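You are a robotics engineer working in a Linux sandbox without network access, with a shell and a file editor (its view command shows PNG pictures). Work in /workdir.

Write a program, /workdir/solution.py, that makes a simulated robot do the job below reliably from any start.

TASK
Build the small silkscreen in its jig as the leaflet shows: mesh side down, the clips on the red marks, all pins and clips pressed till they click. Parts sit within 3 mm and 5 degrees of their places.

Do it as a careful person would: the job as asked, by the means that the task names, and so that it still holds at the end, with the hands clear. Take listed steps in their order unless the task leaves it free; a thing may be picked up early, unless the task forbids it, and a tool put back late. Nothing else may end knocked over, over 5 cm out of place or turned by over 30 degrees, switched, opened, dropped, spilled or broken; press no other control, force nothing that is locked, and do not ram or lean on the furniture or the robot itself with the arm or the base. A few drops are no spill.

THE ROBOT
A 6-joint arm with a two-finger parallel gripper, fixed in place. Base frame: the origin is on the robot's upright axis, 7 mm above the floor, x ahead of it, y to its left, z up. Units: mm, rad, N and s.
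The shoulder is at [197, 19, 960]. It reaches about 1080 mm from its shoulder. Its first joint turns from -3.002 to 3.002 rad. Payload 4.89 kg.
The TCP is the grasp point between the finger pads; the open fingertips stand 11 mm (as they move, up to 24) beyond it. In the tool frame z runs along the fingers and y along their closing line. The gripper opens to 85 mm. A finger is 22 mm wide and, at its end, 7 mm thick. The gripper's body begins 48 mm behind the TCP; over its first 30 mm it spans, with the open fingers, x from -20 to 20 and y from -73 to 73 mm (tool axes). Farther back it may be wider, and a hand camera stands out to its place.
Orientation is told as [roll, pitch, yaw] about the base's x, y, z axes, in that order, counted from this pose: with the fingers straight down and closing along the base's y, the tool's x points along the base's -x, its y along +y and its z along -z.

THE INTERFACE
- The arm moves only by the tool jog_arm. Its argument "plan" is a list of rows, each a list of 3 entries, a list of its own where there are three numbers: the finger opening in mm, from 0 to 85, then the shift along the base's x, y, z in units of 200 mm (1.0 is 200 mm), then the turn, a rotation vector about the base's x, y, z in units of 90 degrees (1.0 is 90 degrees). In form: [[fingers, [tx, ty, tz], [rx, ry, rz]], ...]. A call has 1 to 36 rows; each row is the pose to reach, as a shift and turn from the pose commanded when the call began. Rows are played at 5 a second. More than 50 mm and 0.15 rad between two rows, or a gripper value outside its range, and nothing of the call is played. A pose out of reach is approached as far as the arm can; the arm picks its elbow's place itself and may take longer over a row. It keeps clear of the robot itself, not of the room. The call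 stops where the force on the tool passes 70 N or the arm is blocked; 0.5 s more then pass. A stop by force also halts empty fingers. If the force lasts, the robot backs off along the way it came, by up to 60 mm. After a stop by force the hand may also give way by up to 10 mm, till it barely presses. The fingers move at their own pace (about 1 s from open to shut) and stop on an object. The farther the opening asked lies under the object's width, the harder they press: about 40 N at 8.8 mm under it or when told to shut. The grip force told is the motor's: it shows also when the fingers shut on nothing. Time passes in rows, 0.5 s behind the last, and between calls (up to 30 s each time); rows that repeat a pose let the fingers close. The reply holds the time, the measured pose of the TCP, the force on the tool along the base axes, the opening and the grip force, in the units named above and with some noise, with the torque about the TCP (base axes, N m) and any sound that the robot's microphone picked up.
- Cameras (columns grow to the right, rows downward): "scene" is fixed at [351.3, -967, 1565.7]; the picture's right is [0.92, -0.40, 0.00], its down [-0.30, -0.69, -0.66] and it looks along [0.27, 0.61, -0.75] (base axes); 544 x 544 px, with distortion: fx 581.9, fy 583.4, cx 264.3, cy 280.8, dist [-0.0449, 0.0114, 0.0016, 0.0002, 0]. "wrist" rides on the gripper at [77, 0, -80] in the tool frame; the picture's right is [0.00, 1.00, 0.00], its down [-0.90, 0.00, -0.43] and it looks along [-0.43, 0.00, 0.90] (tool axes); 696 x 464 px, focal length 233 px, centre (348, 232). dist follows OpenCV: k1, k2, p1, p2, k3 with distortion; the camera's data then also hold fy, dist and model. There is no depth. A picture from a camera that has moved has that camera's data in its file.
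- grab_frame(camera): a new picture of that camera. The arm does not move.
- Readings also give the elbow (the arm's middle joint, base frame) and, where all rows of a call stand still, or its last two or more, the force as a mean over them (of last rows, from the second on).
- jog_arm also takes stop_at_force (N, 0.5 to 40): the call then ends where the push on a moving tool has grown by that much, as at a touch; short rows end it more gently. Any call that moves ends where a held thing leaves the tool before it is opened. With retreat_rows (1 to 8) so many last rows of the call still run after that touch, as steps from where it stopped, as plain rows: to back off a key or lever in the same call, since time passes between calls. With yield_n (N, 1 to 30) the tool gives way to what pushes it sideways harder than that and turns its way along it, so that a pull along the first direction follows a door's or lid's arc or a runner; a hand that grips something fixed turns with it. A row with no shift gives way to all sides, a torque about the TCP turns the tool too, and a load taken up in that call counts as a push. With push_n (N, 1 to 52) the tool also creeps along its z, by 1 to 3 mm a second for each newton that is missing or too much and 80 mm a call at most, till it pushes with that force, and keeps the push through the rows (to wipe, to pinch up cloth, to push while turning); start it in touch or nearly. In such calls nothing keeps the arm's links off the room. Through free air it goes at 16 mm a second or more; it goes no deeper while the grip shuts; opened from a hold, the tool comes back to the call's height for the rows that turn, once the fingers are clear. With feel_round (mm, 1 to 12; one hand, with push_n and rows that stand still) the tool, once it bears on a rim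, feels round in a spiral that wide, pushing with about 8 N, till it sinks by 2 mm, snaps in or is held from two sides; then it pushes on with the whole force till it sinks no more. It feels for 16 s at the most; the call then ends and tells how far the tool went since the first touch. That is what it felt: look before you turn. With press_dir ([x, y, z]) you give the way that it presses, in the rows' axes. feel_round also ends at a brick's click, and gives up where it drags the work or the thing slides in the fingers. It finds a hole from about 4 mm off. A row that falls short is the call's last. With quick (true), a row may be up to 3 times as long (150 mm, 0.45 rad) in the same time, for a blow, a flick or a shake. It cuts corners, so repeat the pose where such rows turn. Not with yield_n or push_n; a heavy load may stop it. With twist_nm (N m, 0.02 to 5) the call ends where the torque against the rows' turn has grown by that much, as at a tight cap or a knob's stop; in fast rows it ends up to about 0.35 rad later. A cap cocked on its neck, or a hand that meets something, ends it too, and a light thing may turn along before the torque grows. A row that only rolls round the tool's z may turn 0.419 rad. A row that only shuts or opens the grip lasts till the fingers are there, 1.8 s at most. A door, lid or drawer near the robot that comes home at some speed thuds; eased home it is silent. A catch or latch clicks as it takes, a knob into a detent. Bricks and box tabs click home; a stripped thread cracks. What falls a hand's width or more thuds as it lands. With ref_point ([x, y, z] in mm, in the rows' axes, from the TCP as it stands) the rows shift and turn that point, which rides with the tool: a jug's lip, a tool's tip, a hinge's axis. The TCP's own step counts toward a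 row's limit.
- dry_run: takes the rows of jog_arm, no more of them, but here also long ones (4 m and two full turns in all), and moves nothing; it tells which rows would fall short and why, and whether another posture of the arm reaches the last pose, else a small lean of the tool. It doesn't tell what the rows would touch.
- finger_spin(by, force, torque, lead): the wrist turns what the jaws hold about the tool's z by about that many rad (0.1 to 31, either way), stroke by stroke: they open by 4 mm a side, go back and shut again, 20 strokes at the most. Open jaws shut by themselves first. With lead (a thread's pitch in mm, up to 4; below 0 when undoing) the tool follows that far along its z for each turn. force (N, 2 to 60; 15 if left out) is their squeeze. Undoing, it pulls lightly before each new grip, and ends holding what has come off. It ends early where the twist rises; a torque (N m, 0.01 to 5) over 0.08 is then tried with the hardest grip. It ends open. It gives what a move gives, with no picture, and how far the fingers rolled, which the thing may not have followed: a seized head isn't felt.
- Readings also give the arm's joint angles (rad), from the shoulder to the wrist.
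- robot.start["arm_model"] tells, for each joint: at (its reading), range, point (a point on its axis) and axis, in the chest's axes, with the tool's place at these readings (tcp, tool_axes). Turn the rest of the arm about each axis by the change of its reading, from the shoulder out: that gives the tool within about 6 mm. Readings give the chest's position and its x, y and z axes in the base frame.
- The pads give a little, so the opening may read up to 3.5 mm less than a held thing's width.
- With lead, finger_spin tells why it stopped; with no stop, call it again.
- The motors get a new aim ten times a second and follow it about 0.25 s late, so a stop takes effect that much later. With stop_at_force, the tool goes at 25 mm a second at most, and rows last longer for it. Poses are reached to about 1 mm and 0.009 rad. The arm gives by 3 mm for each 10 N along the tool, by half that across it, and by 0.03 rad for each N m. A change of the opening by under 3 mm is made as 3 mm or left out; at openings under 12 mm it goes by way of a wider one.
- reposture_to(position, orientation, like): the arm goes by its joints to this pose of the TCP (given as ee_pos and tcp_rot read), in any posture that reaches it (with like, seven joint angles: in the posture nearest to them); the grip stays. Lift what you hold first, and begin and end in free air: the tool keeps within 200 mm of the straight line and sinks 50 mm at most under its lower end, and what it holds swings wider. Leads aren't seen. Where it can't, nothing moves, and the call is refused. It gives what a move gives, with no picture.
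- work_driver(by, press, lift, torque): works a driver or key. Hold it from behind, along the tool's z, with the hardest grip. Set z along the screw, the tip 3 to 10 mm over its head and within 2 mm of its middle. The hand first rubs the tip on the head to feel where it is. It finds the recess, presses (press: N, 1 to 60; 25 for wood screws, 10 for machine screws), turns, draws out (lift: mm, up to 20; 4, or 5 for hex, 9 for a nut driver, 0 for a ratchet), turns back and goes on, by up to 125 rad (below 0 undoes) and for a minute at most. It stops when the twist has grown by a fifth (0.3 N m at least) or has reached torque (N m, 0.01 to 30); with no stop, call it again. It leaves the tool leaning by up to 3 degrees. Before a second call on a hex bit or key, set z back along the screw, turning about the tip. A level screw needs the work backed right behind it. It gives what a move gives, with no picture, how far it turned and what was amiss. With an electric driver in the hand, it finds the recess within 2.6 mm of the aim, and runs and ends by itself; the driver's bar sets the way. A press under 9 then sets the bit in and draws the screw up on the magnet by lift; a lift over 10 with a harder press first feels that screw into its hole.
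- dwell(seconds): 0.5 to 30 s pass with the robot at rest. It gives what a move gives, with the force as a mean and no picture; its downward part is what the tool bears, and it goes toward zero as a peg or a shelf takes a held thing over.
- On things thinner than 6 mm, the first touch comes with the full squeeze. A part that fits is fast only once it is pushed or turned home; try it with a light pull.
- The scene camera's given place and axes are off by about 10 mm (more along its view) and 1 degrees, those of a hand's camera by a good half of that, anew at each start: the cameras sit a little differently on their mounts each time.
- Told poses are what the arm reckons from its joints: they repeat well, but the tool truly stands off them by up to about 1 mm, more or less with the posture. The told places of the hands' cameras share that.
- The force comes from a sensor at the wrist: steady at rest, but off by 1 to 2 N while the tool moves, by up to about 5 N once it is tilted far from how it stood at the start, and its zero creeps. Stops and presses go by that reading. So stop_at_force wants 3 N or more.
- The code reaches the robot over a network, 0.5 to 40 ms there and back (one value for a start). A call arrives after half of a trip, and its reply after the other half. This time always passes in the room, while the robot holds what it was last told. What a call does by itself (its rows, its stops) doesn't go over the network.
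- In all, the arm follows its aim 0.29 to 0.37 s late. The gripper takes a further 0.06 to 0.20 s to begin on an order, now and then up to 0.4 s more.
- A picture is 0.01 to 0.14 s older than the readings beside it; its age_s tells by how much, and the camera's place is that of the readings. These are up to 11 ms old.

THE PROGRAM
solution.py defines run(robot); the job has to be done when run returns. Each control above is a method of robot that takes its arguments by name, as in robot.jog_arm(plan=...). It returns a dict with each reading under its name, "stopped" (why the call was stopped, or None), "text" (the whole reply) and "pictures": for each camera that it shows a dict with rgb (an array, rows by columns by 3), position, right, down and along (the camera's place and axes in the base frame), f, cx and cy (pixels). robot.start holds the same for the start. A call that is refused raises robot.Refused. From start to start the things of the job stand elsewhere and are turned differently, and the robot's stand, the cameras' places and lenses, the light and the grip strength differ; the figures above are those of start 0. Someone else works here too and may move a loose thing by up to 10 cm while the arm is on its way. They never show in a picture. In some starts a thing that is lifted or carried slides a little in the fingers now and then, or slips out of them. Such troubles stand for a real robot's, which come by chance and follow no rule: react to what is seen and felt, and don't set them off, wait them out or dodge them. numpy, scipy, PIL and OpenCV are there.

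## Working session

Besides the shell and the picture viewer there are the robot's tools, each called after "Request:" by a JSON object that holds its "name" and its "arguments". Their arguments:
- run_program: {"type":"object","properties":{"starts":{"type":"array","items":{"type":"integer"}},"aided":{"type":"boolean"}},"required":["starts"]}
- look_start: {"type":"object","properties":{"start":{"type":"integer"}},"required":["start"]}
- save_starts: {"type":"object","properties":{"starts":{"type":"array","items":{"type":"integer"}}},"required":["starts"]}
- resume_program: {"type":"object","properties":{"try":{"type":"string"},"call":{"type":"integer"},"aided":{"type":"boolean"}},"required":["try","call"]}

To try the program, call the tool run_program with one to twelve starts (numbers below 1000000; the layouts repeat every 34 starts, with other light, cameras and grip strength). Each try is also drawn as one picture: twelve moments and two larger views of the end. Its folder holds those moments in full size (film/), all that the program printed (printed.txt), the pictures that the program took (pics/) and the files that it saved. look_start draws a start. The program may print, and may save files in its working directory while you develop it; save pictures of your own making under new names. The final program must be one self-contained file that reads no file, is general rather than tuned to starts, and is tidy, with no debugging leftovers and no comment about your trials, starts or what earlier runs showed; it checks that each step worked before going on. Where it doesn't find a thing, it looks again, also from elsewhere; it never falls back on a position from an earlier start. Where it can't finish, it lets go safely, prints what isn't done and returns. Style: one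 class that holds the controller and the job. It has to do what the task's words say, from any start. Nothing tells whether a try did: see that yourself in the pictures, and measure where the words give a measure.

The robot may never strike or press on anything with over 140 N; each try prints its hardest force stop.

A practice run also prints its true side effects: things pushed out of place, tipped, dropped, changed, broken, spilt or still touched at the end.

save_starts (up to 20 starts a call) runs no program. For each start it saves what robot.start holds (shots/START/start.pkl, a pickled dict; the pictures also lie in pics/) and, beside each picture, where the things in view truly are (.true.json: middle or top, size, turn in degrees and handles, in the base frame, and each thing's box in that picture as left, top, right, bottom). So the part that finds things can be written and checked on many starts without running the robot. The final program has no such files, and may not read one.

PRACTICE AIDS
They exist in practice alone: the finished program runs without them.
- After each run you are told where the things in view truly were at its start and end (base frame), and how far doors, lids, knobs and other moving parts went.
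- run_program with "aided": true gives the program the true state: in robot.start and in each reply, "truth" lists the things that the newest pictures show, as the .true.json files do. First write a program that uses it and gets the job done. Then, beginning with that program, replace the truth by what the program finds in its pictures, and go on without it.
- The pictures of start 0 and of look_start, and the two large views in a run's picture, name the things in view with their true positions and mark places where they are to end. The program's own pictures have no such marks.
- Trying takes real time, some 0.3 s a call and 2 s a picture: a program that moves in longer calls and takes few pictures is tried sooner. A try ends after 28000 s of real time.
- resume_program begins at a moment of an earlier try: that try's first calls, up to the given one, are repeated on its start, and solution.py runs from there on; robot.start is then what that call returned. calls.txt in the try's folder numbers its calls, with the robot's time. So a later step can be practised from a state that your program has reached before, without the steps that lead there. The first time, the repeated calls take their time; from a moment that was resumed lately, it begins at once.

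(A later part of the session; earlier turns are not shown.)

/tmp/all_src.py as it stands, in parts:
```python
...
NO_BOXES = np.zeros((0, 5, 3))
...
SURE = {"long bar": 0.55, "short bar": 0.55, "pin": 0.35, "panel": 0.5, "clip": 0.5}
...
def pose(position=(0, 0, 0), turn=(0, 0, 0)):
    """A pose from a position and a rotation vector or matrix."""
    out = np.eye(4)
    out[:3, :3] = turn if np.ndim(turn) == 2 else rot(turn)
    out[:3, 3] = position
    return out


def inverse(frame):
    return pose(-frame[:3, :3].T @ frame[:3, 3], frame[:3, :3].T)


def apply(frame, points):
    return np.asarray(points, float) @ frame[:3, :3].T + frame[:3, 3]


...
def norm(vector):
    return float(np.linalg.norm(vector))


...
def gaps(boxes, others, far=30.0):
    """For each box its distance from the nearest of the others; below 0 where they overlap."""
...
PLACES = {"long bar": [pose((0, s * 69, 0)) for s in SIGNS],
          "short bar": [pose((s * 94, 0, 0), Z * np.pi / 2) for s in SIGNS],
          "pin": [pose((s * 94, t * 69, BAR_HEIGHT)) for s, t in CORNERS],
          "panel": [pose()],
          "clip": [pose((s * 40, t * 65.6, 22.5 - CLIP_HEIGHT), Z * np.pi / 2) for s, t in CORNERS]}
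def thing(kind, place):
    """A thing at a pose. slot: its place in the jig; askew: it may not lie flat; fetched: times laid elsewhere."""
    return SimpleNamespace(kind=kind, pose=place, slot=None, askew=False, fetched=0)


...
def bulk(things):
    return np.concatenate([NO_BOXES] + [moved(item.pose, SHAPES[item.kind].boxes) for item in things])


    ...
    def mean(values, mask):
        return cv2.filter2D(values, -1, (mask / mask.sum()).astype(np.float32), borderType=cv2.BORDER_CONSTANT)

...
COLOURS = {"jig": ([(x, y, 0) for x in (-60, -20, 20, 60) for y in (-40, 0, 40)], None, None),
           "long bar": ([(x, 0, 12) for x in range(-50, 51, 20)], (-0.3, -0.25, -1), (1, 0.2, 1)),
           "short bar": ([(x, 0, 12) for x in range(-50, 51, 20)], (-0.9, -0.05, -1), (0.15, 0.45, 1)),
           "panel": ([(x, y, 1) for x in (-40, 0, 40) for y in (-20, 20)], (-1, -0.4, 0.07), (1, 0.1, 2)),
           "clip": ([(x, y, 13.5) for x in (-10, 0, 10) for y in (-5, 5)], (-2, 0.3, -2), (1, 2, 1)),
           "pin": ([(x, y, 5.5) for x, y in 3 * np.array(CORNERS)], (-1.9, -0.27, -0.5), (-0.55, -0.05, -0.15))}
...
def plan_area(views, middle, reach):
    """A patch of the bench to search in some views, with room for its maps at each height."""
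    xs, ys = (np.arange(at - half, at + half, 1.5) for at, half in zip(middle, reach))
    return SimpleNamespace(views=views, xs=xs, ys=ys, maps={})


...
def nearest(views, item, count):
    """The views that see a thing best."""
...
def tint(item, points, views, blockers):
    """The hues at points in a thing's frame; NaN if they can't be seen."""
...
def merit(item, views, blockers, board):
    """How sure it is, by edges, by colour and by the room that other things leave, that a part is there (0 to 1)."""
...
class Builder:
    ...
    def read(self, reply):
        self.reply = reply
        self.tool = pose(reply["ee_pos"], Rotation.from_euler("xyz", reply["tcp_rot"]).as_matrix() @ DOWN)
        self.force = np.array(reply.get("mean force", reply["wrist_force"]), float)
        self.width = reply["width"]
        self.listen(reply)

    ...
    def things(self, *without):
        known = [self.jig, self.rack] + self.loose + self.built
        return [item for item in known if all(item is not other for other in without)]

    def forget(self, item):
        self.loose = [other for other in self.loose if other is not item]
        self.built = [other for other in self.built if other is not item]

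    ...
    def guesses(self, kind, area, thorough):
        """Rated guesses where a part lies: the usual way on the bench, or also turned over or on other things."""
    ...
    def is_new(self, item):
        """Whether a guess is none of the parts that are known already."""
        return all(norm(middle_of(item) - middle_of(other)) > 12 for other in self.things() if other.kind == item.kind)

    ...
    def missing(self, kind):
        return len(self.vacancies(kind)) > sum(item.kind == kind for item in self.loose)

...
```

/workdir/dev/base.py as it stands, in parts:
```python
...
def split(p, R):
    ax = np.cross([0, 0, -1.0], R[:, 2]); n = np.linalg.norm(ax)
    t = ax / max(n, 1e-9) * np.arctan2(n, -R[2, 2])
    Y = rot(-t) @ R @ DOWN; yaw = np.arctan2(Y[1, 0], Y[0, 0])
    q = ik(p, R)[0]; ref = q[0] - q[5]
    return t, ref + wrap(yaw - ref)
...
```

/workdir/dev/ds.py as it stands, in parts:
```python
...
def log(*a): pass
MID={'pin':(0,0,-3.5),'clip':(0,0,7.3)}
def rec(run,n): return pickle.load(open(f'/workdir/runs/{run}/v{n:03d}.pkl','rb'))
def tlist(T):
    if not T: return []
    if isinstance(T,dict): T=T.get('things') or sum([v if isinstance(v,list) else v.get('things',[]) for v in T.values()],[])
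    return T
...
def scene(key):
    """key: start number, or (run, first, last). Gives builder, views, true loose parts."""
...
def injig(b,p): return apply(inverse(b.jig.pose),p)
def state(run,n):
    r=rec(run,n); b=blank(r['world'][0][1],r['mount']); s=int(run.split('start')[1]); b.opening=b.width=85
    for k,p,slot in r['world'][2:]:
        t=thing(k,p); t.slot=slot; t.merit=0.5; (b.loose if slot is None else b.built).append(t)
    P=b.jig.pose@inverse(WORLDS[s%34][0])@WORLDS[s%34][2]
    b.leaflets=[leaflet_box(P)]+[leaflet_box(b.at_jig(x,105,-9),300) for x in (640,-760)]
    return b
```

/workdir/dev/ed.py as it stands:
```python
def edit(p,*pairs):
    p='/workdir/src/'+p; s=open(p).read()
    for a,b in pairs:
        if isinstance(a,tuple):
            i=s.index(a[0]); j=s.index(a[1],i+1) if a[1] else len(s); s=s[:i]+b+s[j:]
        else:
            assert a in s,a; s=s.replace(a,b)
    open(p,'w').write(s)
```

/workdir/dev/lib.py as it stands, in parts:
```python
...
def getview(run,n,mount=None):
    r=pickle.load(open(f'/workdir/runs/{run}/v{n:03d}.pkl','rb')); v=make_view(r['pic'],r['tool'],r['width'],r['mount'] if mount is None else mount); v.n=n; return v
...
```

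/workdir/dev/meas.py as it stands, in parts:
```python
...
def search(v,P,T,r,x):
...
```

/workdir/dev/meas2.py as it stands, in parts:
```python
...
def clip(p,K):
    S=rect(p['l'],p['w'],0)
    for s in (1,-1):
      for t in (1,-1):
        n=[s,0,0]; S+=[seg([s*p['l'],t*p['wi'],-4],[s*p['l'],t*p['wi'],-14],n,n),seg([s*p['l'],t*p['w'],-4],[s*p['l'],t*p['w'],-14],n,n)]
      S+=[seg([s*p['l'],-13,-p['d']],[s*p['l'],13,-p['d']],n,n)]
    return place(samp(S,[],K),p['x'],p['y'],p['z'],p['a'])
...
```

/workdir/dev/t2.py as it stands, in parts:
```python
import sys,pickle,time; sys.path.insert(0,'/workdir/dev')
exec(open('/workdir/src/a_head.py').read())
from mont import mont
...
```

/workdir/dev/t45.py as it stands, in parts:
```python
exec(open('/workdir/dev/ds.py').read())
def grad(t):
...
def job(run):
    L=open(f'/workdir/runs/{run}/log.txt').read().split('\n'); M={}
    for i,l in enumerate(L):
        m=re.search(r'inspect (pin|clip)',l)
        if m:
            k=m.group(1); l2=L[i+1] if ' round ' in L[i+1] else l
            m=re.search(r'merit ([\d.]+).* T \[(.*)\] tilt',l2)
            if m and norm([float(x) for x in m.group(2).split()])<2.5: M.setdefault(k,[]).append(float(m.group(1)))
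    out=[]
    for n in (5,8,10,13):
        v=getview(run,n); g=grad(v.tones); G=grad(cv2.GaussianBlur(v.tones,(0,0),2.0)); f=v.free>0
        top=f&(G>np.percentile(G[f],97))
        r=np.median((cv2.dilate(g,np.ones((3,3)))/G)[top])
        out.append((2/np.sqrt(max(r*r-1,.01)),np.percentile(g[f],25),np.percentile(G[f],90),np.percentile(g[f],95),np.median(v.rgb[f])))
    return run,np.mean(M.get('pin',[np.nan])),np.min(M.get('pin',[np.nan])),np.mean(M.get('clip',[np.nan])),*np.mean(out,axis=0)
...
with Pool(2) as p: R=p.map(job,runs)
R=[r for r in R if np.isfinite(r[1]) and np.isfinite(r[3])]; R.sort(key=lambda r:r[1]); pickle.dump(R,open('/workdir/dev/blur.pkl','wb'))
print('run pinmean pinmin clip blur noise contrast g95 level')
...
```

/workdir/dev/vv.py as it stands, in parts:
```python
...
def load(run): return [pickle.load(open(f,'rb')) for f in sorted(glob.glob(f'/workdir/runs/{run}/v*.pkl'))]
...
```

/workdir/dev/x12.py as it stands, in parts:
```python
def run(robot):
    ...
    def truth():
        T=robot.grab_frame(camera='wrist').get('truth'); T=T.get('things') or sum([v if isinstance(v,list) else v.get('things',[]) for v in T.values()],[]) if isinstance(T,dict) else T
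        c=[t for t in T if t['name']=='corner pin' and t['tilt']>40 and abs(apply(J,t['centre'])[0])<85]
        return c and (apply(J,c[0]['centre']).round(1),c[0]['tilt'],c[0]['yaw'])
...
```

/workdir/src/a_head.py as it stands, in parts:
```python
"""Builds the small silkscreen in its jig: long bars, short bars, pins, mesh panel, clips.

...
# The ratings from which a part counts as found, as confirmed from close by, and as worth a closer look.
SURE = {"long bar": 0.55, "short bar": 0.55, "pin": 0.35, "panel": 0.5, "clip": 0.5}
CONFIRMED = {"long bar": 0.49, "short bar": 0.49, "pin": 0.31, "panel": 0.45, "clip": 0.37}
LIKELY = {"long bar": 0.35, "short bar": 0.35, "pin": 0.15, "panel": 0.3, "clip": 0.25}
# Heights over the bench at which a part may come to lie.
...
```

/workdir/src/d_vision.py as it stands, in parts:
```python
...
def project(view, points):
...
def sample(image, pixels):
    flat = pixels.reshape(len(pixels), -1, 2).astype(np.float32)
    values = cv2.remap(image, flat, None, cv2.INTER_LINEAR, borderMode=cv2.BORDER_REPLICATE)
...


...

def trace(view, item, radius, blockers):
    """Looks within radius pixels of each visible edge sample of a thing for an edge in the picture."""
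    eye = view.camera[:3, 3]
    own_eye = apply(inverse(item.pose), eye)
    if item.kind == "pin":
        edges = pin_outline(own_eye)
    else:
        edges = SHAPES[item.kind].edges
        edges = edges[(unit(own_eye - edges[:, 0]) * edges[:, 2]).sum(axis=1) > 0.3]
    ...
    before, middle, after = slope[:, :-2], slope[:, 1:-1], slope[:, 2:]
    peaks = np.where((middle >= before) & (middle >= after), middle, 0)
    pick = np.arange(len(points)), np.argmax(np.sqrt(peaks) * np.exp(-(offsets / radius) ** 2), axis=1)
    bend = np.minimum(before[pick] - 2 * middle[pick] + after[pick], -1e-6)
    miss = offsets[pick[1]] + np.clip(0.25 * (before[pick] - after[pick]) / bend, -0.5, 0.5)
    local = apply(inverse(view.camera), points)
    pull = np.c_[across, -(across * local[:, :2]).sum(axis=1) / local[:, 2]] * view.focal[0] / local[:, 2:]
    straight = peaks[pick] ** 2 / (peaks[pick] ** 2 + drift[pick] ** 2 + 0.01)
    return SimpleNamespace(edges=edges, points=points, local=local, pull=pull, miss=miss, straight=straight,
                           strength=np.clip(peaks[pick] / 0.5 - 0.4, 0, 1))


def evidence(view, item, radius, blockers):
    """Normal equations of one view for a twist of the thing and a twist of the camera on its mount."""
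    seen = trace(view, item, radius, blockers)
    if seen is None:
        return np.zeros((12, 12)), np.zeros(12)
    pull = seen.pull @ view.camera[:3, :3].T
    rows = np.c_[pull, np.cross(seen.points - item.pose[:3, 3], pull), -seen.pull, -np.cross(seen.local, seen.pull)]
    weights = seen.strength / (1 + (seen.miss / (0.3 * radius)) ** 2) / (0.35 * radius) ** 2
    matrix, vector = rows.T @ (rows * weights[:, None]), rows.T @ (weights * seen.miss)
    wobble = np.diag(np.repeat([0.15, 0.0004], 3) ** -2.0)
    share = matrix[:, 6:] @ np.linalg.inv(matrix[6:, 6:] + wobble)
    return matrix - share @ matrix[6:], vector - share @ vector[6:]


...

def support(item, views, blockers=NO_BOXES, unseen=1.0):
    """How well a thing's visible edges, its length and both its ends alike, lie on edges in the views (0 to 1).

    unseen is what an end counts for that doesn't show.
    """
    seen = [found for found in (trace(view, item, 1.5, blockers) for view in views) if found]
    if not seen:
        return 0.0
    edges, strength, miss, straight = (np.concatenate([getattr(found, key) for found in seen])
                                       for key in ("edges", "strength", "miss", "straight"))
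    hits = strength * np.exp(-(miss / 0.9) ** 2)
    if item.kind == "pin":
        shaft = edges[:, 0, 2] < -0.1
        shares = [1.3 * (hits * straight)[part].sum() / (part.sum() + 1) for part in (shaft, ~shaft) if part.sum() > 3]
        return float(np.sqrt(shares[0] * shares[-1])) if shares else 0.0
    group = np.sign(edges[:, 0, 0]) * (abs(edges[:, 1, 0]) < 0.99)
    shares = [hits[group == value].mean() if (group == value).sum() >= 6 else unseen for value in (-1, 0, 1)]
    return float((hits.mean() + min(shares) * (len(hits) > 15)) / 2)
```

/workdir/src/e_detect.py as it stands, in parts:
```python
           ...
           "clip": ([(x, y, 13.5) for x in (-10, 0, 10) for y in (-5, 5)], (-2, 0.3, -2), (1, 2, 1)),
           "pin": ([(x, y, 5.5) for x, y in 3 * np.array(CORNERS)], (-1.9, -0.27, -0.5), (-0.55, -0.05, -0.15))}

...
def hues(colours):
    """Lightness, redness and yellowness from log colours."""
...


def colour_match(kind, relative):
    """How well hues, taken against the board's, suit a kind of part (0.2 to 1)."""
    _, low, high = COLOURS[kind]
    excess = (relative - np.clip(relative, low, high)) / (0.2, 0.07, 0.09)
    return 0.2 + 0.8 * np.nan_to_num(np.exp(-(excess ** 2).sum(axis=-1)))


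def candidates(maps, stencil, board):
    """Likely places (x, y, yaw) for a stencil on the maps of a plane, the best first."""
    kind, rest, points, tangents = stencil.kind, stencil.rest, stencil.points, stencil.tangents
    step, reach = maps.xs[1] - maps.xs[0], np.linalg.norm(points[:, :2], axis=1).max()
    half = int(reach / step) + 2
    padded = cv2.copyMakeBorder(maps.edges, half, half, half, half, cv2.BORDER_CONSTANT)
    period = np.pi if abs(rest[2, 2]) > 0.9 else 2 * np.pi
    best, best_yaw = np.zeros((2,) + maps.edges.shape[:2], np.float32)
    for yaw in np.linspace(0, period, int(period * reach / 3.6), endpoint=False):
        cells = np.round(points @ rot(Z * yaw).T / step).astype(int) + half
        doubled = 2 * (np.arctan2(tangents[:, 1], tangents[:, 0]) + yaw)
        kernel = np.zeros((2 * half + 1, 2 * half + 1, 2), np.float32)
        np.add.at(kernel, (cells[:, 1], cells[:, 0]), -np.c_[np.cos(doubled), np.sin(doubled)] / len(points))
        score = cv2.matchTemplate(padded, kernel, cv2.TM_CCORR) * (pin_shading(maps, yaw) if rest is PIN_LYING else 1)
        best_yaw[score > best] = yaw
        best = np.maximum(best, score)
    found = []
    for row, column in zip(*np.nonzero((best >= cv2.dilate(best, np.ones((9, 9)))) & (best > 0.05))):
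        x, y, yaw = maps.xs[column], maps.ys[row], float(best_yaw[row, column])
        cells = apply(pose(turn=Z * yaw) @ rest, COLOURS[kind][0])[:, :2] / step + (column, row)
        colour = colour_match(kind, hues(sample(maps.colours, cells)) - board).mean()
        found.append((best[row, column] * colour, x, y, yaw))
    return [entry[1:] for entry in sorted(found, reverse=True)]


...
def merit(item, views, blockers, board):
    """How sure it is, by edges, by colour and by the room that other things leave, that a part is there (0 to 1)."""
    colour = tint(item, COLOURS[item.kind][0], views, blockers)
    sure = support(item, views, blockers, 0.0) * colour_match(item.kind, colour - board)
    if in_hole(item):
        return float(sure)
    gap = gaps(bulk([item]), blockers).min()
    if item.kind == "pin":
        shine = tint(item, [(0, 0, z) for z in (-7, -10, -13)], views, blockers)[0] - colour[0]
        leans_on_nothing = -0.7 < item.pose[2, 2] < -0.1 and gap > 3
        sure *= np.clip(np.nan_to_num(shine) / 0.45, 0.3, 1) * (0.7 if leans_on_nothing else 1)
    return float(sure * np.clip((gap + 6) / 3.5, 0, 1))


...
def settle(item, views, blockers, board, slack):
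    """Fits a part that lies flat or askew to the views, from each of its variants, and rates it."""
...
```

```bash
cd /workdir && cat > dev/t46.py <<'EOF'
# caches true and false pin guesses of survey episodes and of close-up pairs -> dev/pinset.pkl
exec(open('/workdir/dev/ds.py').read())
R=pickle.load(open('/workdir/dev/blur.pkl','rb')); runs=[r[0] for r in R[:14]+R[14::6]]
def label(it,T):
    d=[norm(apply(it.pose,MID['pin'])-c) for k,c,t in T if k=='pin']
    return (int(np.argmin(d)),min(d)) if d else (-1,999)
def job(key):
    run,a,z=key
    try:
        b,S,T=scene(key)
        if z-a==1:
            r=rec(run,z); cam=S[0].camera; pins=[(norm(p[:3,3]-(cam[:3,3]+S[1].camera[:3,3])/2),p) for k,p,s in r['world'] if k=='pin' and s is None]
            p=min(pins,key=lambda e:e[0])[1]
            for k,q,slot in r['world'][2:]:
                if slot is None and k!='pin': b.loose.append(thing(k,q))
            area=plan_area(S,injig(b,p[:3,3])[:2],(140,140))
        else:
            area=plan_area(S,(20,-35),(420,260))
            for kind in ('panel','long bar','short bar','clip'):
                for it in b.guesses(kind,area,False) if b.missing(kind) else []:
                    if it.merit>SURE[kind] and b.missing(kind) and b.is_new(it) and gaps(bulk([it]),bulk(b.loose)).min()>-4: b.loose.append(it)
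        G=b.guesses('pin',area,True)
        return dict(key=key,board=b.board,blockers=bulk(b.things()),jig=b.jig.pose,ntrue=sum(k=='pin' for k,_,_ in T),
                    G=[(g.pose,g.merit,*label(g,T),[v.n for v in nearest(S,g,4)]) for g in G if g.merit>0.05 or label(g,T)[1]<5])
    except Exception as e: print(key,repr(e))
keys=[]
for run in runs:
    L=open(f'/workdir/runs/{run}/log.txt').read().split('\n')
    keys+=[(run,int(l.split()[-2]),int(l.split()[-1])) for l in L if ' found ' in l and ' pi ' in l][:6 if '178' in run else 2]
    C=[re.search(r'inspect pin \[(\d+), (\d+)\]',l) for l in L]; C=[(run,int(m.group(1)),int(m.group(2))) for m in C if m]
    keys+=C if '178' in run else C[::2]
print(len(keys))
with Pool(2) as p: D=[d for d in p.map(job,keys,1) if d]
pickle.dump(D,open('/workdir/dev/pinset.pkl','wb'))
EOF
time python dev/t46.py 2>&1 | tail -5
```

```text
Still running in the background as job /tmp/bash_jobs.1000/0f64968abf48 (pid 9644).
```

```bash
cd /workdir && cat /tmp/bash_jobs.1000/0f64968abf48/std*; cat > dev/t47.py <<'EOF'
# features of the cached pin guesses -> dev/pinfeat.pkl
exec(open('/workdir/dev/ds.py').read())
D=pickle.load(open('/workdir/dev/pinset.pkl','rb'))
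src=open('/workdir/src/d_vision.py').read(); src=src[src.index('def trace'):src.index('def evidence')]
exec(src.replace('straight=straight,','straight=straight,peak=peaks[pick],pixels=pixels,across=across,'))
def grad(t): return np.sqrt((cv2.Sobel(t,-1,1,0,scale=.125)**2+cv2.Sobel(t,-1,0,1,scale=.125)**2).sum(axis=2))
def blur(v):
    g=grad(v.tones); G=grad(cv2.GaussianBlur(v.tones,(0,0),2.0))+1e-6; f=v.free>0
    top=f&(G>np.percentile(G[f],97)); r=np.median((cv2.dilate(g,np.ones((3,3)))/G)[top])
    return 2/np.sqrt(max(r*r-1,.01)),np.percentile(g[f],25),np.percentile(g[f],99)/np.percentile(G[f],99)
def job(d):
    run,a,z=d['key']; V={n:getview(run,n) for n in range(a,z+1)}; B={n:blur(v) for n,v in V.items()}; out=[]
    for p,m,idx,dist,ns in d['G']:
        it=thing('pin',p); vs=[V[n] for n in ns]; bl=d['blockers']; tr=[]
        for v in vs:
            s=trace(v,it,1.5,bl)
            if s is None: continue
            axis=project(v,apply(p,np.clip(s.edges[:,0,2:],-15,8)*Z+((s.edges[:,0,2:]>-.1)&(s.edges[:,0,2:]<.1))*5*Z))
            o=s.across*np.sign(((s.pixels-axis)*s.across).sum(axis=1,keepdims=True))
            at=lambda k: np.log(sample(v.rgb,s.pixels+k*o)+5)
            tr.append(dict(z=s.edges[:,0,2],tz=s.edges[:,1,2],peak=s.peak,miss=s.miss,straight=s.straight,B=B[v.n],inside=at(-2),outside=at(2.2),far=at(5),dist=norm(v.camera[:3,3]-p[:3,3]),
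                 head=tint(it,COLOURS['pin'][0],[v],bl)-d['board'],shaft=tint(it,[(0,0,k) for k in (-7,-10,-13)],[v],bl)-d['board']))
        s0=support(it,vs,bl,0.0); m0=merit(it,vs,bl,d['board'])
        out.append(dict(pose=p,at=apply(inverse(d['jig']),p[:3,3]),merit=m,idx=idx,dist=dist,tr=tr,support=s0,rest=m/max(s0,1e-6),ns=ns,
             head=tint(it,COLOURS['pin'][0],vs,bl)-d['board'],shaft=tint(it,[(0,0,k) for k in (-7,-10,-13)],vs,bl)-d['board']))
    return dict(key=d['key'],ntrue=d['ntrue'],G=out)
with Pool(2) as p: F=p.map(job,D,1)
pickle.dump(F,open('/workdir/dev/pinfeat.pkl','wb')); print(len(F),sum(len(f['G']) for f in F))
EOF
time python dev/t47.py 2>&1 | tail
```

```text
real	14m19.074s
user	27m11.921s
sys	0m28.499s
139
139 5978
real	0m49.377s
user	1m31.084s
sys	0m4.042s
```

```bash
cd /workdir && cat > dev/t48.py <<'EOF'
import pickle,numpy as np
np.set_printoptions(precision=2,suppress=True,linewidth=170)
F=pickle.load(open('/workdir/dev/pinfeat.pkl','rb'))
def sup(g,st,mw=lambda t:0.9,ex=lambda t:1):
    if not g['tr']: return 0
    h=np.concatenate([st(t)*np.exp(-(t['miss']/mw(t))**2)*t['straight']*ex(t) for t in g['tr']]); sh=np.concatenate([t['z'] for t in g['tr']])<-.1
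    s=[1.3*h[p].sum()/(p.sum()+1) for p in (sh,~sh) if p.sum()>3]
    return np.sqrt(s[0]*s[-1]) if s else 0
def ev(name,f,show=0):
    line=name.ljust(16)
    for close in (0,1):
        T,Fa,W=[],[],[]
        for e in F:
            if (e['key'][2]-e['key'][1]==1)!=close: continue
            m=[f(g) for g in e['G']]; fa=max([(x,i) for i,(x,g) in enumerate(zip(m,e['G'])) if g['dist']>14]+[(0,0)]); Fa.append(fa[0])
            ts=[max([x for x,g in zip(m,e['G']) if g['idx']==i and g['dist']<14]) for i in {g['idx'] for g in e['G'] if g['dist']<5}]
            if close: ts=sorted(ts)[-1:]
            T+=ts; W+=[t/(fa[0]+.02) for t in ts]
            if show and ts and min(ts)<fa[0]: g=e['G'][fa[1]]; print(e['key'],np.array(ts),'%.2f'%fa[0],g['at'].round(),'%.2f'%g['pose'][2,2],g['head'],g['shaft'])
        line+=' | T %s F %s lost %d/%d r %s'%(np.percentile(T,[2,10,50]),np.percentile(Fa,[50,90,100]),sum(w<1 for w in W),len(W),np.percentile(W,[5,20]))
    print(line)
base=lambda t:np.clip(t['peak']/.5-.4,0,1)
if __name__=='__main__':
    ev('base',lambda g:sup(g,base)*g['rest'],1)
    for k in (1,2): ev('blur^%d'%k,lambda g:sup(g,lambda t:np.clip(t['peak']*(t['B'][0]/.9)**k/.5-.4,0,1))*g['rest'])
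    for a,b in ((.4,.4),(.3,.5),(.22,.6)): ev('%s %s'%(a,b),lambda g:sup(g,lambda t:np.clip(t['peak']/a-b,0,1))*g['rest'])
    for part in ('head','shaft'):
        print(part,'true',np.nanpercentile([g[part] for e in F for g in e['G'] if g['dist']<2.5 and g['support']>.2],[1,5,50,95,99],axis=0).T.tolist().__repr__()[:0],np.nanpercentile([g[part] for e in F for g in e['G'] if g['dist']<2.5 and g['support']>.2],[1,5,50,95,99],axis=0).T)
EOF
python dev/t48.py
```

```text
('040_start178', 5, 15) [0.23 0.17 0.15 0.53] 0.31 [141. -83.  13.] -0.02 [-0.84 -0.16 -0.47] [ 0.31 -0.16 -0.53]
('040_start178', 25, 39) [0.22 0.29 0.24 0.36] 0.28 [140. -84.  13.] 0.00 [-0.86 -0.15 -0.43] [ 0.32 -0.16 -0.55]
('040_start178', 69, 83) [0.22 0.15 0.17] 0.24 [139. -84.  13.] 0.09 [-0.74 -0.11 -0.45] [ 0.53 -0.16 -0.58]
('040_start178', 95, 109) [0.15 0.44] 0.32 [ 77. -89.  17.] 0.02 [-0.64 -0.28 -0.21] [-0.25 -0.4  -0.44]
('040_start178', 126, 140) [0.28 0.18] 0.22 [140. -83.  14.] 0.04 [-0.72 -0.13 -0.49] [ 0.62 -0.16 -0.6 ]
('040_start178', 151, 165) [0.21] 0.32 [112. -59.  14.] 0.10 [-0.8  -0.25 -0.2 ] [-0.31 -0.45 -0.43]
('040_start178', 149, 150) [0.08] 0.28 [134. -64.  11.] 0.21 [-1.41 -0.15 -0.47] [-0.9  -0.2  -0.56]
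('040_start178', 168, 169) [0.2] 0.28 [242. -81.  22.] -0.03 [-1.29 -0.06 -0.45] [-0.22 -0.16 -0.58]
('040_start178', 194, 195) [0.25] 0.42 [-112.  -80.   28.] -0.98 [-0.65 -0.12 -0.33] [-0.11 -0.01 -0.13]
base             | T [0.17 0.28 0.45] F [0.24 0.32 0.36] lost 12/144 r [0.74 1.27] | T [0.24 0.31 0.52] F [0.25 0.32 0.47] lost 6/98 r [0.97 1.32]
blur^1           | T [0.17 0.3  0.46] F [0.25 0.32 0.36] lost 11/144 r [0.73 1.26] | T [0.24 0.33 0.53] F [0.26 0.33 0.48] lost 5/98 r [1.01 1.31]
blur^2           | T [0.17 0.31 0.46] F [0.26 0.32 0.36] lost 13/144 r [0.75 1.26] | T [0.25 0.34 0.53] F [0.27 0.34 0.49] lost 6/98 r [0.99 1.32]
0.4 0.4          | T [0.17 0.3  0.46] F [0.25 0.32 0.36] lost 11/144 r [0.74 1.26] | T [0.24 0.32 0.53] F [0.27 0.32 0.48] lost 5/98 r [1.  1.3]
0.3 0.5          | T [0.17 0.3  0.47] F [0.25 0.32 0.36] lost 11/144 r [0.74 1.26] | T [0.24 0.34 0.54] F [0.27 0.33 0.49] lost 5/98 r [1.01 1.31]
0.22 0.6         | T [0.17 0.31 0.47] F [0.27 0.32 0.37] lost 12/144 r [0.75 1.24] | T [0.25 0.34 0.54] F [0.28 0.34 0.49] lost 5/98 r [1.01 1.31]
head true  [[-1.6  -1.4  -0.98 -0.67 -0.55]
 [-0.22 -0.21 -0.17 -0.12 -0.1 ]
 [-0.61 -0.58 -0.36 -0.24 -0.21]]
shaft true  [[-0.69 -0.48 -0.12  0.38  0.56]
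 [-0.24 -0.21 -0.16 -0.12 -0.1 ]
 [-0.61 -0.56 -0.3  -0.15 -0.12]]
```

```bash
cd /workdir && cat > dev/t49.py <<'EOF'
import sys; sys.path.insert(0,'/workdir/dev')
from t48 import *
import collections
R=collections.defaultdict(list)
for e in F:
    for i in {g['idx'] for g in e['G'] if g['dist']<3}:
        R[e['key'][0]].append(max([g for g in e['G'] if g['idx']==i and g['dist']<3],key=lambda g:g['merit']))
print('support rest | strength missfac straight (shaft, head) | head hue, shaft hue')
for run,G in list(R.items())[:9]+list(R.items())[-2:]:
    c=lambda f,sh: np.mean(np.concatenate([f(t)[(t['z']<-.1)==sh] for g in G for t in g['tr']]))
    print(run[9:],np.array([np.mean([g[k] for g in G]) for k in ('support','rest')]),*[np.array([c(base,sh),c(lambda t:np.exp(-(t['miss']/.9)**2),sh),c(lambda t:t['straight'],sh)]) for sh in (1,0)],np.nanmean([g['head'] for g in G],axis=0),np.nanmean([g['shaft'] for g in G],axis=0))
EOF
python dev/t49.py
```

```text
support rest | strength missfac straight (shaft, head) | head hue, shaft hue
128 [0.52 0.82] [0.84 0.5  0.66] [0.94 0.66 0.73] [-1.04 -0.15 -0.54] [-0.1  -0.15 -0.48]
160 [0.4 1. ] [0.72 0.44 0.6 ] [0.89 0.58 0.66] [-1.   -0.16 -0.34] [-0.05 -0.16 -0.28]
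178 [0.43 0.64] [0.79 0.49 0.6 ] [0.84 0.6  0.61] [-0.92 -0.15 -0.56] [ 0.05 -0.14 -0.51]
122 [0.43 1.  ] [0.83 0.48 0.65] [0.82 0.52 0.59] [-1.04 -0.18 -0.31] [-0.08 -0.16 -0.23]
61 [0.51 0.91] [0.86 0.58 0.68] [0.84 0.58 0.62] [-1.04 -0.19 -0.52] [-0.15 -0.17 -0.45]
133 [0.44 1.  ] [0.86 0.53 0.7 ] [0.85 0.52 0.61] [-1.03 -0.14 -0.35] [-0.12 -0.15 -0.31]
48 [0.45 1.  ] [0.8  0.49 0.63] [0.89 0.59 0.67] [-0.99 -0.17 -0.31] [-0.12 -0.17 -0.26]
175 [0.43 1.  ] [0.74 0.47 0.62] [0.9  0.56 0.71] [-0.96 -0.2  -0.22] [-0.11 -0.18 -0.12]
145 [0.43 1.  ] [0.74 0.46 0.58] [0.86 0.53 0.68] [-0.9  -0.18 -0.35] [-0.09 -0.16 -0.26]
161 [0.61 1.  ] [0.92 0.65 0.74] [0.92 0.69 0.74] [-1.01 -0.2  -0.26] [-0.24 -0.18 -0.16]
114 [0.68 1.  ] [0.92 0.67 0.75] [0.96 0.64 0.78] [-1.08 -0.16 -0.34] [-0.23 -0.16 -0.27]
```

```bash
cd /workdir && cat > dev/t50.py <<'EOF'
import sys; sys.path.insert(0,'/workdir/dev')
from t48 import *
def cm(rel,low,high,floor=.2):
    ex=(rel-np.clip(rel,low,high))/(0.2,0.07,0.09); return floor+(1-floor)*np.nan_to_num(np.exp(-(ex**2).sum()))
LO,HI=(-1.9,-.27,-.5),(-.55,-.05,-.15)
def wide(g): return g['rest']/cm(g['head'],LO,HI)*cm(g['head'],(-1.9,-.25,-.72),(-.55,-.08,-.12))
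def same(g): return cm(g['shaft']-g['head'],(-9,-.04,-.03),(9,.05,.16)) if np.isfinite(g['shaft'][0]) else 1
def shine(g,k=.7): s=np.nan_to_num(g['shaft'][0]-g['head'][0]); return np.clip(s/k,.3,1)/np.clip(s/.45,.3,1)
def even(g,sc=.08):
    if not g['tr']: return 0
    out=[]
    for t in g['tr']:
        c=t['inside']@np.array([[1,0],[-1,1],[0,-1]]); out+=list(np.exp(-((c-np.median(c,axis=0))**2).sum(axis=1)/sc**2))
    return np.mean(out)
def pol(t):
    d=(t['outside']-t['inside']).mean(axis=1); return np.where(t['z']<-.1,1,np.clip(.6+d/.3,.2,1))
def neutral(g,sc=(.08,.16)):
    ref=np.median(np.concatenate([t['inside'] for t in g['tr']])@np.array([[1,0],[-1,1],[0,-1]]),axis=0) if g['tr'] else 0
    return lambda t: np.exp(-(((t['inside']@np.array([[1,0],[-1,1],[0,-1]])-ref)/sc)**2).sum(axis=1))
if __name__=='__main__':
    ev('wide',lambda g:sup(g,base)*wide(g))
    ev('same',lambda g:sup(g,base)*wide(g)*same(g))
    ev('shine',lambda g:sup(g,base)*wide(g)*same(g)*shine(g))
    for w in (1.1,1.4): ev('mw %s'%w,lambda g:sup(g,base,lambda t:w)*wide(g)*same(g)*shine(g))
    ev('mw blur',lambda g:sup(g,base,lambda t:t['B'][0])*wide(g)*same(g)*shine(g))
    ev('pol',lambda g:sup(g,base,lambda t:1.1,pol)*wide(g)*same(g)*shine(g))
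    ev('neutral',lambda g:sup(g,base,lambda t:1.1,neutral(g))*wide(g)*same(g)*shine(g))
    ev('both',lambda g:sup(g,base,lambda t:1.1,lambda t:neutral(g)(t)*pol(t))*wide(g)*same(g)*shine(g),1)
EOF
python dev/t50.py
```

```text
wide             | T [0.28 0.36 0.46] F [0.25 0.32 0.36] lost 0/144 r [1.18 1.35] | T [0.29 0.35 0.55] F [0.26 0.32 0.47] lost 3/98 r [1.03 1.43]
same             | T [0.28 0.36 0.46] F [0.2  0.28 0.36] lost 0/144 r [1.31 1.71] | T [0.29 0.34 0.54] F [0.18 0.29 0.44] lost 1/98 r [1.29 1.74]
shine            | T [0.28 0.35 0.44] F [0.19 0.27 0.31] lost 0/144 r [1.37 1.77] | T [0.27 0.31 0.52] F [0.16 0.27 0.44] lost 1/98 r [1.34 1.93]
mw 1.1           | T [0.33 0.39 0.5 ] F [0.21 0.29 0.33] lost 0/144 r [1.39 1.81] | T [0.31 0.35 0.58] F [0.17 0.3  0.45] lost 1/98 r [1.42 2.  ]
mw 1.4           | T [0.38 0.46 0.56] F [0.24 0.32 0.36] lost 0/144 r [1.47 1.81] | T [0.36 0.4  0.64] F [0.18 0.32 0.47] lost 1/98 r [1.51 1.99]
mw blur          | T [0.31 0.4  0.5 ] F [0.2  0.29 0.32] lost 0/144 r [1.43 1.82] | T [0.31 0.37 0.59] F [0.17 0.29 0.44] lost 1/98 r [1.39 2.03]
pol              | T [0.31 0.38 0.49] F [0.2  0.27 0.33] lost 0/144 r [1.52 1.82] | T [0.25 0.33 0.56] F [0.15 0.27 0.44] lost 1/98 r [1.23 2.08]
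neutral          | T [0.2  0.27 0.4 ] F [0.14 0.2  0.24] lost 3/144 r [1.29 1.74] | T [0.21 0.25 0.45] F [0.11 0.2  0.28] lost 2/98 r [1.38 2.31]
('040_start178', 95, 109) [0.36 0.15] 0.18 [  34. -191.   13.] -0.33 [-1.04 -0.18 -0.5 ] [-0.23 -0.15 -0.53]
('037_start158', 25, 39) [0.36 0.61 0.19 0.55] 0.20 [  98. -220.   -1.] -0.05 [-1.1  -0.14 -0.28] [-0.6  -0.18 -0.27]
('040_start178', 116, 117) [0.21] 0.24 [  39. -190.   12.] 0.18 [-0.51 -0.18 -0.61] [ 0.23 -0.19 -0.59]
('040_start178', 149, 150) [0.07] 0.15 [141. -84.  11.] -0.04 [-0.93 -0.21 -0.52] [ 0.1  -0.15 -0.55]
both             | T [0.2  0.26 0.39] F [0.13 0.2  0.24] lost 2/144 r [1.35 1.79] | T [0.18 0.24 0.42] F [0.1  0.19 0.26] lost 2/98 r [1.28 2.29]
```

```bash
cd /workdir && python - <<'EOF'
exec(open('/workdir/dev/ed.py').read())
edit('e_detect.py',('(-1.9, -0.27, -0.5), (-0.55, -0.05, -0.15))}','''(-1.9, -0.27, -0.75), (-0.55, -0.07, -0.1))}
# The same bounds for a pin's shaft against its head: lighter, but of the same grey.
SHAFT_COLOUR = (0.55, -0.05, -0.04), (3, 0.05, 0.17)'''),
('''def colour_match(kind, relative):
    """How well hues, taken against the board's, suit a kind of part (0.2 to 1)."""
    _, low, high = COLOURS[kind]
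''','''def colour_match(relative, low, high):
    """How well a difference of hues keeps within its bounds (0.2 to 1)."""
'''),
('colour_match(kind, hues(sample(maps.colours, cells)) - board).mean()','colour_match(hues(sample(maps.colours, cells)) - board, *COLOURS[kind][1:]).mean()'),
('colour_match(item.kind, colour - board)','colour_match(colour - board, *COLOURS[item.kind][1:])'),
('''        shine = tint(item, [(0, 0, z) for z in (-7, -10, -13)], views, blockers)[0] - colour[0]
''','''        shaft = tint(item, [(0, 0, z) for z in (-7, -10, -13)], views, blockers)
'''),
('np.clip(np.nan_to_num(shine) / 0.45, 0.3, 1)','colour_match(shaft - colour, *SHAFT_COLOUR)'))
EOF
cat > dev/t51.py <<'EOF'
import sys; sys.path.insert(0,'/workdir/dev')
from t50 import *
def new(g,lo): 
    s=np.nan_to_num(g['shaft'][0]-g['head'][0])
    return g['rest']/cm(g['head'],LO,HI)/np.clip(s/.45,.3,1)*cm(g['head'],(-1.9,-.27,-.75),(-.55,-.07,-.1))*cm(g['shaft']-g['head'],(lo,-.05,-.04),(3,.05,.17))
for lo in (.45,.55):
  for w in (.9,1.2): ev('%s %s'%(lo,w),lambda g:sup(g,base,lambda t:w)*new(g,lo))
for nm,f in (('lying',lambda g:abs(g['pose'][2,2])<.5),('standing',lambda g:g['pose'][2,2]<-.9)):
    G=[max([g for g in e['G'] if g['idx']==i and g['dist']<3],key=lambda g:g['merit']) for e in F for i in {g['idx'] for g in e['G'] if g['dist']<3}]
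    A=[g['shaft']-g['head'] for g in G if f(g) and g['merit']>.15]; print(nm,len(A),*np.nanpercentile(A,[0,2,50,98,100],axis=0).T)
EOF
python dev/t51.py
cat > dev/t52.py <<'EOF'
exec(open('/workdir/dev/ds.py').read())
def job(run):
    r=rec(run,16); b=state(run,16); S=[getview(run,n,r['mount']) for n in range(5,16)]; board=tint(b.jig,COLOURS['jig'][0],S,NO_BOXES); out=[]
    for it in b.loose:
        V=nearest(S,it,4); bl=bulk(b.things(it))
        if support(it,V,bl)>SURE[it.kind]: out.append((it.kind,tint(it,COLOURS[it.kind][0],V,bl)-board))
    return out
with Pool(2) as p: R=sum(p.map(job,[r[0] for r in pickle.load(open('/workdir/dev/blur.pkl','rb'))]),[])
np.set_printoptions(precision=2)
for k in PLACES: print(k,COLOURS[k][1:],*np.nanpercentile([h for kk,h in R if kk==k],[0,3,50,97,100],axis=0).T,sep='  ')
EOF
python dev/t52.py
```

```text
0.45 0.9         | T [0.28 0.36 0.46] F [0.21 0.3  0.36] lost 0/144 r [1.28 1.68] | T [0.29 0.35 0.54] F [0.2  0.29 0.44] lost 1/98 r [1.29 1.62]
0.45 1.2         | T [0.35 0.43 0.54] F [0.24 0.34 0.41] lost 0/144 r [1.33 1.69] | T [0.34 0.42 0.62] F [0.22 0.33 0.46] lost 1/98 r [1.38 1.69]
0.55 0.9         | T [0.28 0.36 0.45] F [0.2  0.29 0.34] lost 0/144 r [1.31 1.68] | T [0.29 0.35 0.53] F [0.18 0.29 0.44] lost 1/98 r [1.37 1.83]
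0.55 1.2         | T [0.35 0.43 0.54] F [0.24 0.33 0.39] lost 0/144 r [1.34 1.73] | T [0.34 0.42 0.61] F [0.2  0.33 0.46] lost 1/98 r [1.5  1.87]
lying 248 [0.44 0.51 0.9  1.45 1.95] [-0.1  -0.04  0.    0.06  0.09] [-0.11 -0.06  0.06  0.16  0.18]
standing 4 [0.43 0.43 0.48 0.51 0.51] [-0.03 -0.03  0.01  0.07  0.07] [-0.05 -0.04  0.1   0.13  0.13]
long bar  ((-0.3, -0.25, -1), (1, 0.2, 1))  [-0.14 -0.13  0.07  0.3   0.35]  [-0.12 -0.09 -0.01  0.07  0.14]  [-0.3  -0.19  0.01  0.18  0.24]
short bar  ((-0.9, -0.05, -1), (0.15, 0.45, 1))  [-0.75 -0.68 -0.45 -0.14 -0.01]  [0.05 0.07 0.19 0.29 0.32]  [-0.36 -0.3  -0.05  0.15  0.28]
pin  ((-1.9, -0.27, -0.75), (-0.55, -0.07, -0.1))  [-1.6  -1.4  -1.   -0.7  -0.57]  [-0.26 -0.24 -0.17 -0.11 -0.07]  [-0.59 -0.53 -0.33 -0.22 -0.15]
panel  ((-1, -0.4, 0.07), (1, 0.1, 2))  [-0.14 -0.08  0.09  0.29  0.34]  [-0.18 -0.15 -0.08 -0.01  0.02]  [0.12 0.17 0.39 0.74 0.96]
clip  ((-2, 0.3, -2), (1, 2, 1))  [-0.89 -0.66 -0.27 -0.02  0.07]  [0.38 0.49 0.73 1.06 1.21]  [-0.88 -0.65 -0.25  0.29  0.61]
```

```bash
cd /workdir && python - <<'EOF'
exec(open('/workdir/dev/ed.py').read())
edit('e_detect.py',('(-1.9, -0.27, -0.75), (-0.55, -0.07, -0.1))}','(-1.9, -0.29, -0.75), (-0.52, -0.06, -0.1))}'),('SHAFT_COLOUR = (0.55, -0.05, -0.04)','SHAFT_COLOUR = (0.5, -0.05, -0.04)'))
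edit('d_vision.py',('np.exp(-(miss / 0.9) ** 2)','np.exp(-(miss / (1.2 if item.kind == "pin" else 0.9)) ** 2)'))
EOF
cat > dev/t53.py <<'EOF'
# pose errors and ratings of pins in logged close-ups, for several edge tolerances
exec(open('/workdir/dev/ds.py').read())
src=open('/workdir/src/d_vision.py').read(); src=src[src.index('def support'):]
exec(src.replace('(1.2 if','(TOL if'))
def job(run):
    out=[]; board=None
    for l in open(f'/workdir/runs/{run}/log.txt'):
        m=re.search(r'inspect pin \[(\d+), (\d+)\].*tilt [\d.]+ \[(.*?)\]',l)
        if not m: continue
        n=int(m.group(1)); b=state(run,n+1); at=apply(b.jig.pose,[float(x) for x in m.group(3).split()])
        if board is None: board=tint(b.jig,COLOURS['jig'][0],[getview(run,k,b.mount) for k in range(5,16)],NO_BOXES)
        it=min((i for i in b.loose if i.kind=='pin'),key=lambda i:norm(i.pose[:3,3]-at)); b.forget(it); V=[getview(run,n),getview(run,n+1)]
        T=[t for t in tlist(rec(run,n+1)['truth']) if t['name']=='corner pin']
        if not T: continue
        t=min(T,key=lambda t:norm(np.array(t['centre'])-at))
        if norm(np.array(t['centre'])-apply(it.pose,MID['pin']))>6: continue
        row=[]
        for tol in (.9,1.2):
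            globals()['TOL']=tol; o=thing('pin',it.pose); settle(o,V,bulk(b.things()),board,6)
            row+=[o.merit,norm(np.array(t['centre'])-apply(o.pose,MID['pin'])),abs(t['tilt']-np.degrees(np.arccos(o.pose[2,2])))]
        out.append(row)
    return out
with Pool(2) as p: R=np.array(sum(p.map(job,[r[0] for r in pickle.load(open('/workdir/dev/blur.pkl','rb'))]),[]))
np.set_printoptions(precision=2); print(len(R)); print(np.percentile(R,[1,3,10,50,90,97,99],axis=0))
EOF
python dev/t53.py; cat runs/03[0-8]*/log.txt runs/040*/log.txt | grep ' hole ' | sed -E 's/.*merit ([0-9.]+).*/\1/' | sort -r | head -14 | tr '\n' ' '
```

```text
474
[[ 0.22  0.22  0.03  0.26  0.22  0.02]
 [ 0.34  0.3   0.12  0.41  0.3   0.12]
 [ 0.44  0.43  0.36  0.52  0.43  0.36]
 [ 0.62  0.87  1.41  0.69  0.86  1.39]
 [ 0.75  1.75  5.01  0.83  1.75  4.66]
 [ 0.8   2.66  8.99  0.86  2.76  8.91]
 [ 0.84  3.86 13.71  0.9   3.86 13.71]]
0.17 0.16 0.11 0.09 0.08 0.08 0.07 0.07 0.07 0.07 0.07 0.07 0.06 0.06 
```

```bash
cd /workdir && python - <<'EOF'
exec(open('/workdir/dev/ed.py').read())
edit('a_head.py',('"pin": 0.35, "panel": 0.5,','"pin": 0.4, "panel": 0.5,'),('"pin": 0.31,','"pin": 0.35,'),('"pin": 0.15,','"pin": 0.17,'))
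edit('d_vision.py',('''    hits = strength * np.exp(-(miss / (1.2 if item.kind == "pin" else 0.9)) ** 2)
''','''    leeway = 1.2 if item.kind == "pin" else 0.9  # a round part's outline is less crisp
    hits = strength * np.exp(-(miss / leeway) ** 2)
'''))
EOF
dev/mk.sh dev/log.py
```

```text
1690 solution.py
```

Request:
{"name": "save_starts", "arguments": {"starts": [200,201,202,203,204,205,206,207,208,209,210,211,212,213,214,215,216,217,218,219]}}

```text
shots/200: start.pkl, pics/000_scene.true.json, pics/000_wrist.true.json
shots/201: start.pkl, pics/000_scene.true.json, pics/000_wrist.true.json
shots/202: start.pkl, pics/000_scene.true.json, pics/000_wrist.true.json
shots/203: start.pkl, pics/000_scene.true.json, pics/000_wrist.true.json
shots/204: start.pkl, pics/000_scene.true.json, pics/000_wrist.true.json
shots/205: start.pkl, pics/000_scene.true.json, pics/000_wrist.true.json
shots/206: start.pkl, pics/000_scene.true.json, pics/000_wrist.true.json
shots/207: start.pkl, pics/000_scene.true.json, pics/000_wrist.true.json
shots/208: start.pkl, pics/000_scene.true.json, pics/000_wrist.true.json
shots/209: start.pkl, pics/000_scene.true.json, pics/000_wrist.true.json
shots/210: start.pkl, pics/000_scene.true.json, pics/000_wrist.true.json
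shots/211: start.pkl, pics/000_scene.true.json, pics/000_wrist.true.json
shots/212: start.pkl, pics/000_scene.true.json, pics/000_wrist.true.json
shots/213: start.pkl, pics/000_scene.true.json, pics/000_wrist.true.json
shots/214: start.pkl, pics/000_scene.true.json, pics/000_wrist.true.json
shots/215: start.pkl, pics/000_scene.true.json, pics/000_wrist.true.json
shots/216: start.pkl, pics/000_scene.true.json, pics/000_wrist.true.json
shots/217: start.pkl, pics/000_scene.true.json, pics/000_wrist.true.json
shots/218: start.pkl, pics/000_scene.true.json, pics/000_wrist.true.json
shots/219: start.pkl, pics/000_scene.true.json, pics/000_wrist.true.json
```

Request:
{"name": "save_starts", "arguments": {"starts": [220,221,222,223,224,225,226,227,228,229,230,231,232,233,234,235,236,237,238,239]}}

```text
shots/220: start.pkl, pics/000_scene.true.json, pics/000_wrist.true.json
shots/221: start.pkl, pics/000_scene.true.json, pics/000_wrist.true.json
shots/222: start.pkl, pics/000_scene.true.json, pics/000_wrist.true.json
shots/223: start.pkl, pics/000_scene.true.json, pics/000_wrist.true.json
shots/224: start.pkl, pics/000_scene.true.json, pics/000_wrist.true.json
shots/225: start.pkl, pics/000_scene.true.json, pics/000_wrist.true.json
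shots/226: start.pkl, pics/000_scene.true.json, pics/000_wrist.true.json
shots/227: start.pkl, pics/000_scene.true.json, pics/000_wrist.true.json
shots/228: start.pkl, pics/000_scene.true.json, pics/000_wrist.true.json
shots/229: start.pkl, pics/000_scene.true.json, pics/000_wrist.true.json
shots/230: start.pkl, pics/000_scene.true.json, pics/000_wrist.true.json
shots/231: start.pkl, pics/000_scene.true.json, pics/000_wrist.true.json
shots/232: start.pkl, pics/000_scene.true.json, pics/000_wrist.true.json
shots/233: start.pkl, pics/000_scene.true.json, pics/000_wrist.true.json
shots/234: start.pkl, pics/000_scene.true.json, pics/000_wrist.true.json
shots/235: start.pkl, pics/000_scene.true.json, pics/000_wrist.true.json
shots/236: start.pkl, pics/000_scene.true.json, pics/000_wrist.true.json
shots/237: start.pkl, pics/000_scene.true.json, pics/000_wrist.true.json
shots/238: start.pkl, pics/000_scene.true.json, pics/000_wrist.true.json
shots/239: start.pkl, pics/000_scene.true.json, pics/000_wrist.true.json
```

Request:
{"name": "save_starts", "arguments": {"starts": [240,241,242,243,244,245,246,247,248,249,250,251,252,253,254,255,256,257,258,259]}}

```text
shots/240: start.pkl, pics/000_scene.true.json, pics/000_wrist.true.json
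shots/241: start.pkl, pics/000_scene.true.json, pics/000_wrist.true.json
shots/242: start.pkl, pics/000_scene.true.json, pics/000_wrist.true.json
shots/243: start.pkl, pics/000_scene.true.json, pics/000_wrist.true.json
shots/244: start.pkl, pics/000_scene.true.json, pics/000_wrist.true.json
shots/245: start.pkl, pics/000_scene.true.json, pics/000_wrist.true.json
shots/246: start.pkl, pics/000_scene.true.json, pics/000_wrist.true.json
shots/247: start.pkl, pics/000_scene.true.json, pics/000_wrist.true.json
shots/248: start.pkl, pics/000_scene.true.json, pics/000_wrist.true.json
shots/249: start.pkl, pics/000_scene.true.json, pics/000_wrist.true.json
shots/250: start.pkl, pics/000_scene.true.json, pics/000_wrist.true.json
shots/251: start.pkl, pics/000_scene.true.json, pics/000_wrist.true.json
shots/252: start.pkl, pics/000_scene.true.json, pics/000_wrist.true.json
shots/253: start.pkl, pics/000_scene.true.json, pics/000_wrist.true.json
shots/254: start.pkl, pics/000_scene.true.json, pics/000_wrist.true.json
shots/255: start.pkl, pics/000_scene.true.json, pics/000_wrist.true.json
shots/256: start.pkl, pics/000_scene.true.json, pics/000_wrist.true.json
shots/257: start.pkl, pics/000_scene.true.json, pics/000_wrist.true.json
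shots/258: start.pkl, pics/000_scene.true.json, pics/000_wrist.true.json
shots/259: start.pkl, pics/000_scene.true.json, pics/000_wrist.true.json
```

Request:
{"name": "save_starts", "arguments": {"starts": [260,261,262,263,264,265,266,267,268,269,270,271,272,273,274,275,276,277,278,279]}}

```text
shots/260: start.pkl, pics/000_scene.true.json, pics/000_wrist.true.json
shots/261: start.pkl, pics/000_scene.true.json, pics/000_wrist.true.json
shots/262: start.pkl, pics/000_scene.true.json, pics/000_wrist.true.json
shots/263: start.pkl, pics/000_scene.true.json, pics/000_wrist.true.json
shots/264: start.pkl, pics/000_scene.true.json, pics/000_wrist.true.json
shots/265: start.pkl, pics/000_scene.true.json, pics/000_wrist.true.json
shots/266: start.pkl, pics/000_scene.true.json, pics/000_wrist.true.json
shots/267: start.pkl, pics/000_scene.true.json, pics/000_wrist.true.json
shots/268: start.pkl, pics/000_scene.true.json, pics/000_wrist.true.json
shots/269: start.pkl, pics/000_scene.true.json, pics/000_wrist.true.json
shots/270: start.pkl, pics/000_scene.true.json, pics/000_wrist.true.json
shots/271: start.pkl, pics/000_scene.true.json, pics/000_wrist.true.json
shots/272: start.pkl, pics/000_scene.true.json, pics/000_wrist.true.json
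shots/273: start.pkl, pics/000_scene.true.json, pics/000_wrist.true.json
shots/274: start.pkl, pics/000_scene.true.json, pics/000_wrist.true.json
shots/275: start.pkl, pics/000_scene.true.json, pics/000_wrist.true.json
shots/276: start.pkl, pics/000_scene.true.json, pics/000_wrist.true.json
shots/277: start.pkl, pics/000_scene.true.json, pics/000_wrist.true.json
shots/278: start.pkl, pics/000_scene.true.json, pics/000_wrist.true.json
shots/279: start.pkl, pics/000_scene.true.json, pics/000_wrist.true.json
```

Request:
{"name": "save_starts", "arguments": {"starts": [280,281,282,283,284,285,286,287,288,289,290,291,292,293,294,295,296,297,298,299]}}

```text
shots/280: start.pkl, pics/000_scene.true.json, pics/000_wrist.true.json
shots/281: start.pkl, pics/000_scene.true.json, pics/000_wrist.true.json
shots/282: start.pkl, pics/000_scene.true.json, pics/000_wrist.true.json
shots/283: start.pkl, pics/000_scene.true.json, pics/000_wrist.true.json
shots/284: start.pkl, pics/000_scene.true.json, pics/000_wrist.true.json
shots/285: start.pkl, pics/000_scene.true.json, pics/000_wrist.true.json
shots/286: start.pkl, pics/000_scene.true.json, pics/000_wrist.true.json
shots/287: start.pkl, pics/000_scene.true.json, pics/000_wrist.true.json
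shots/288: start.pkl, pics/000_scene.true.json, pics/000_wrist.true.json
shots/289: start.pkl, pics/000_scene.true.json, pics/000_wrist.true.json
shots/290: start.pkl, pics/000_scene.true.json, pics/000_wrist.true.json
shots/291: start.pkl, pics/000_scene.true.json, pics/000_wrist.true.json
shots/292: start.pkl, pics/000_scene.true.json, pics/000_wrist.true.json
shots/293: start.pkl, pics/000_scene.true.json, pics/000_wrist.true.json
shots/294: start.pkl, pics/000_scene.true.json, pics/000_wrist.true.json
shots/295: start.pkl, pics/000_scene.true.json, pics/000_wrist.true.json
shots/296: start.pkl, pics/000_scene.true.json, pics/000_wrist.true.json
shots/297: start.pkl, pics/000_scene.true.json, pics/000_wrist.true.json
shots/298: start.pkl, pics/000_scene.true.json, pics/000_wrist.true.json
shots/299: start.pkl, pics/000_scene.true.json, pics/000_wrist.true.json
```

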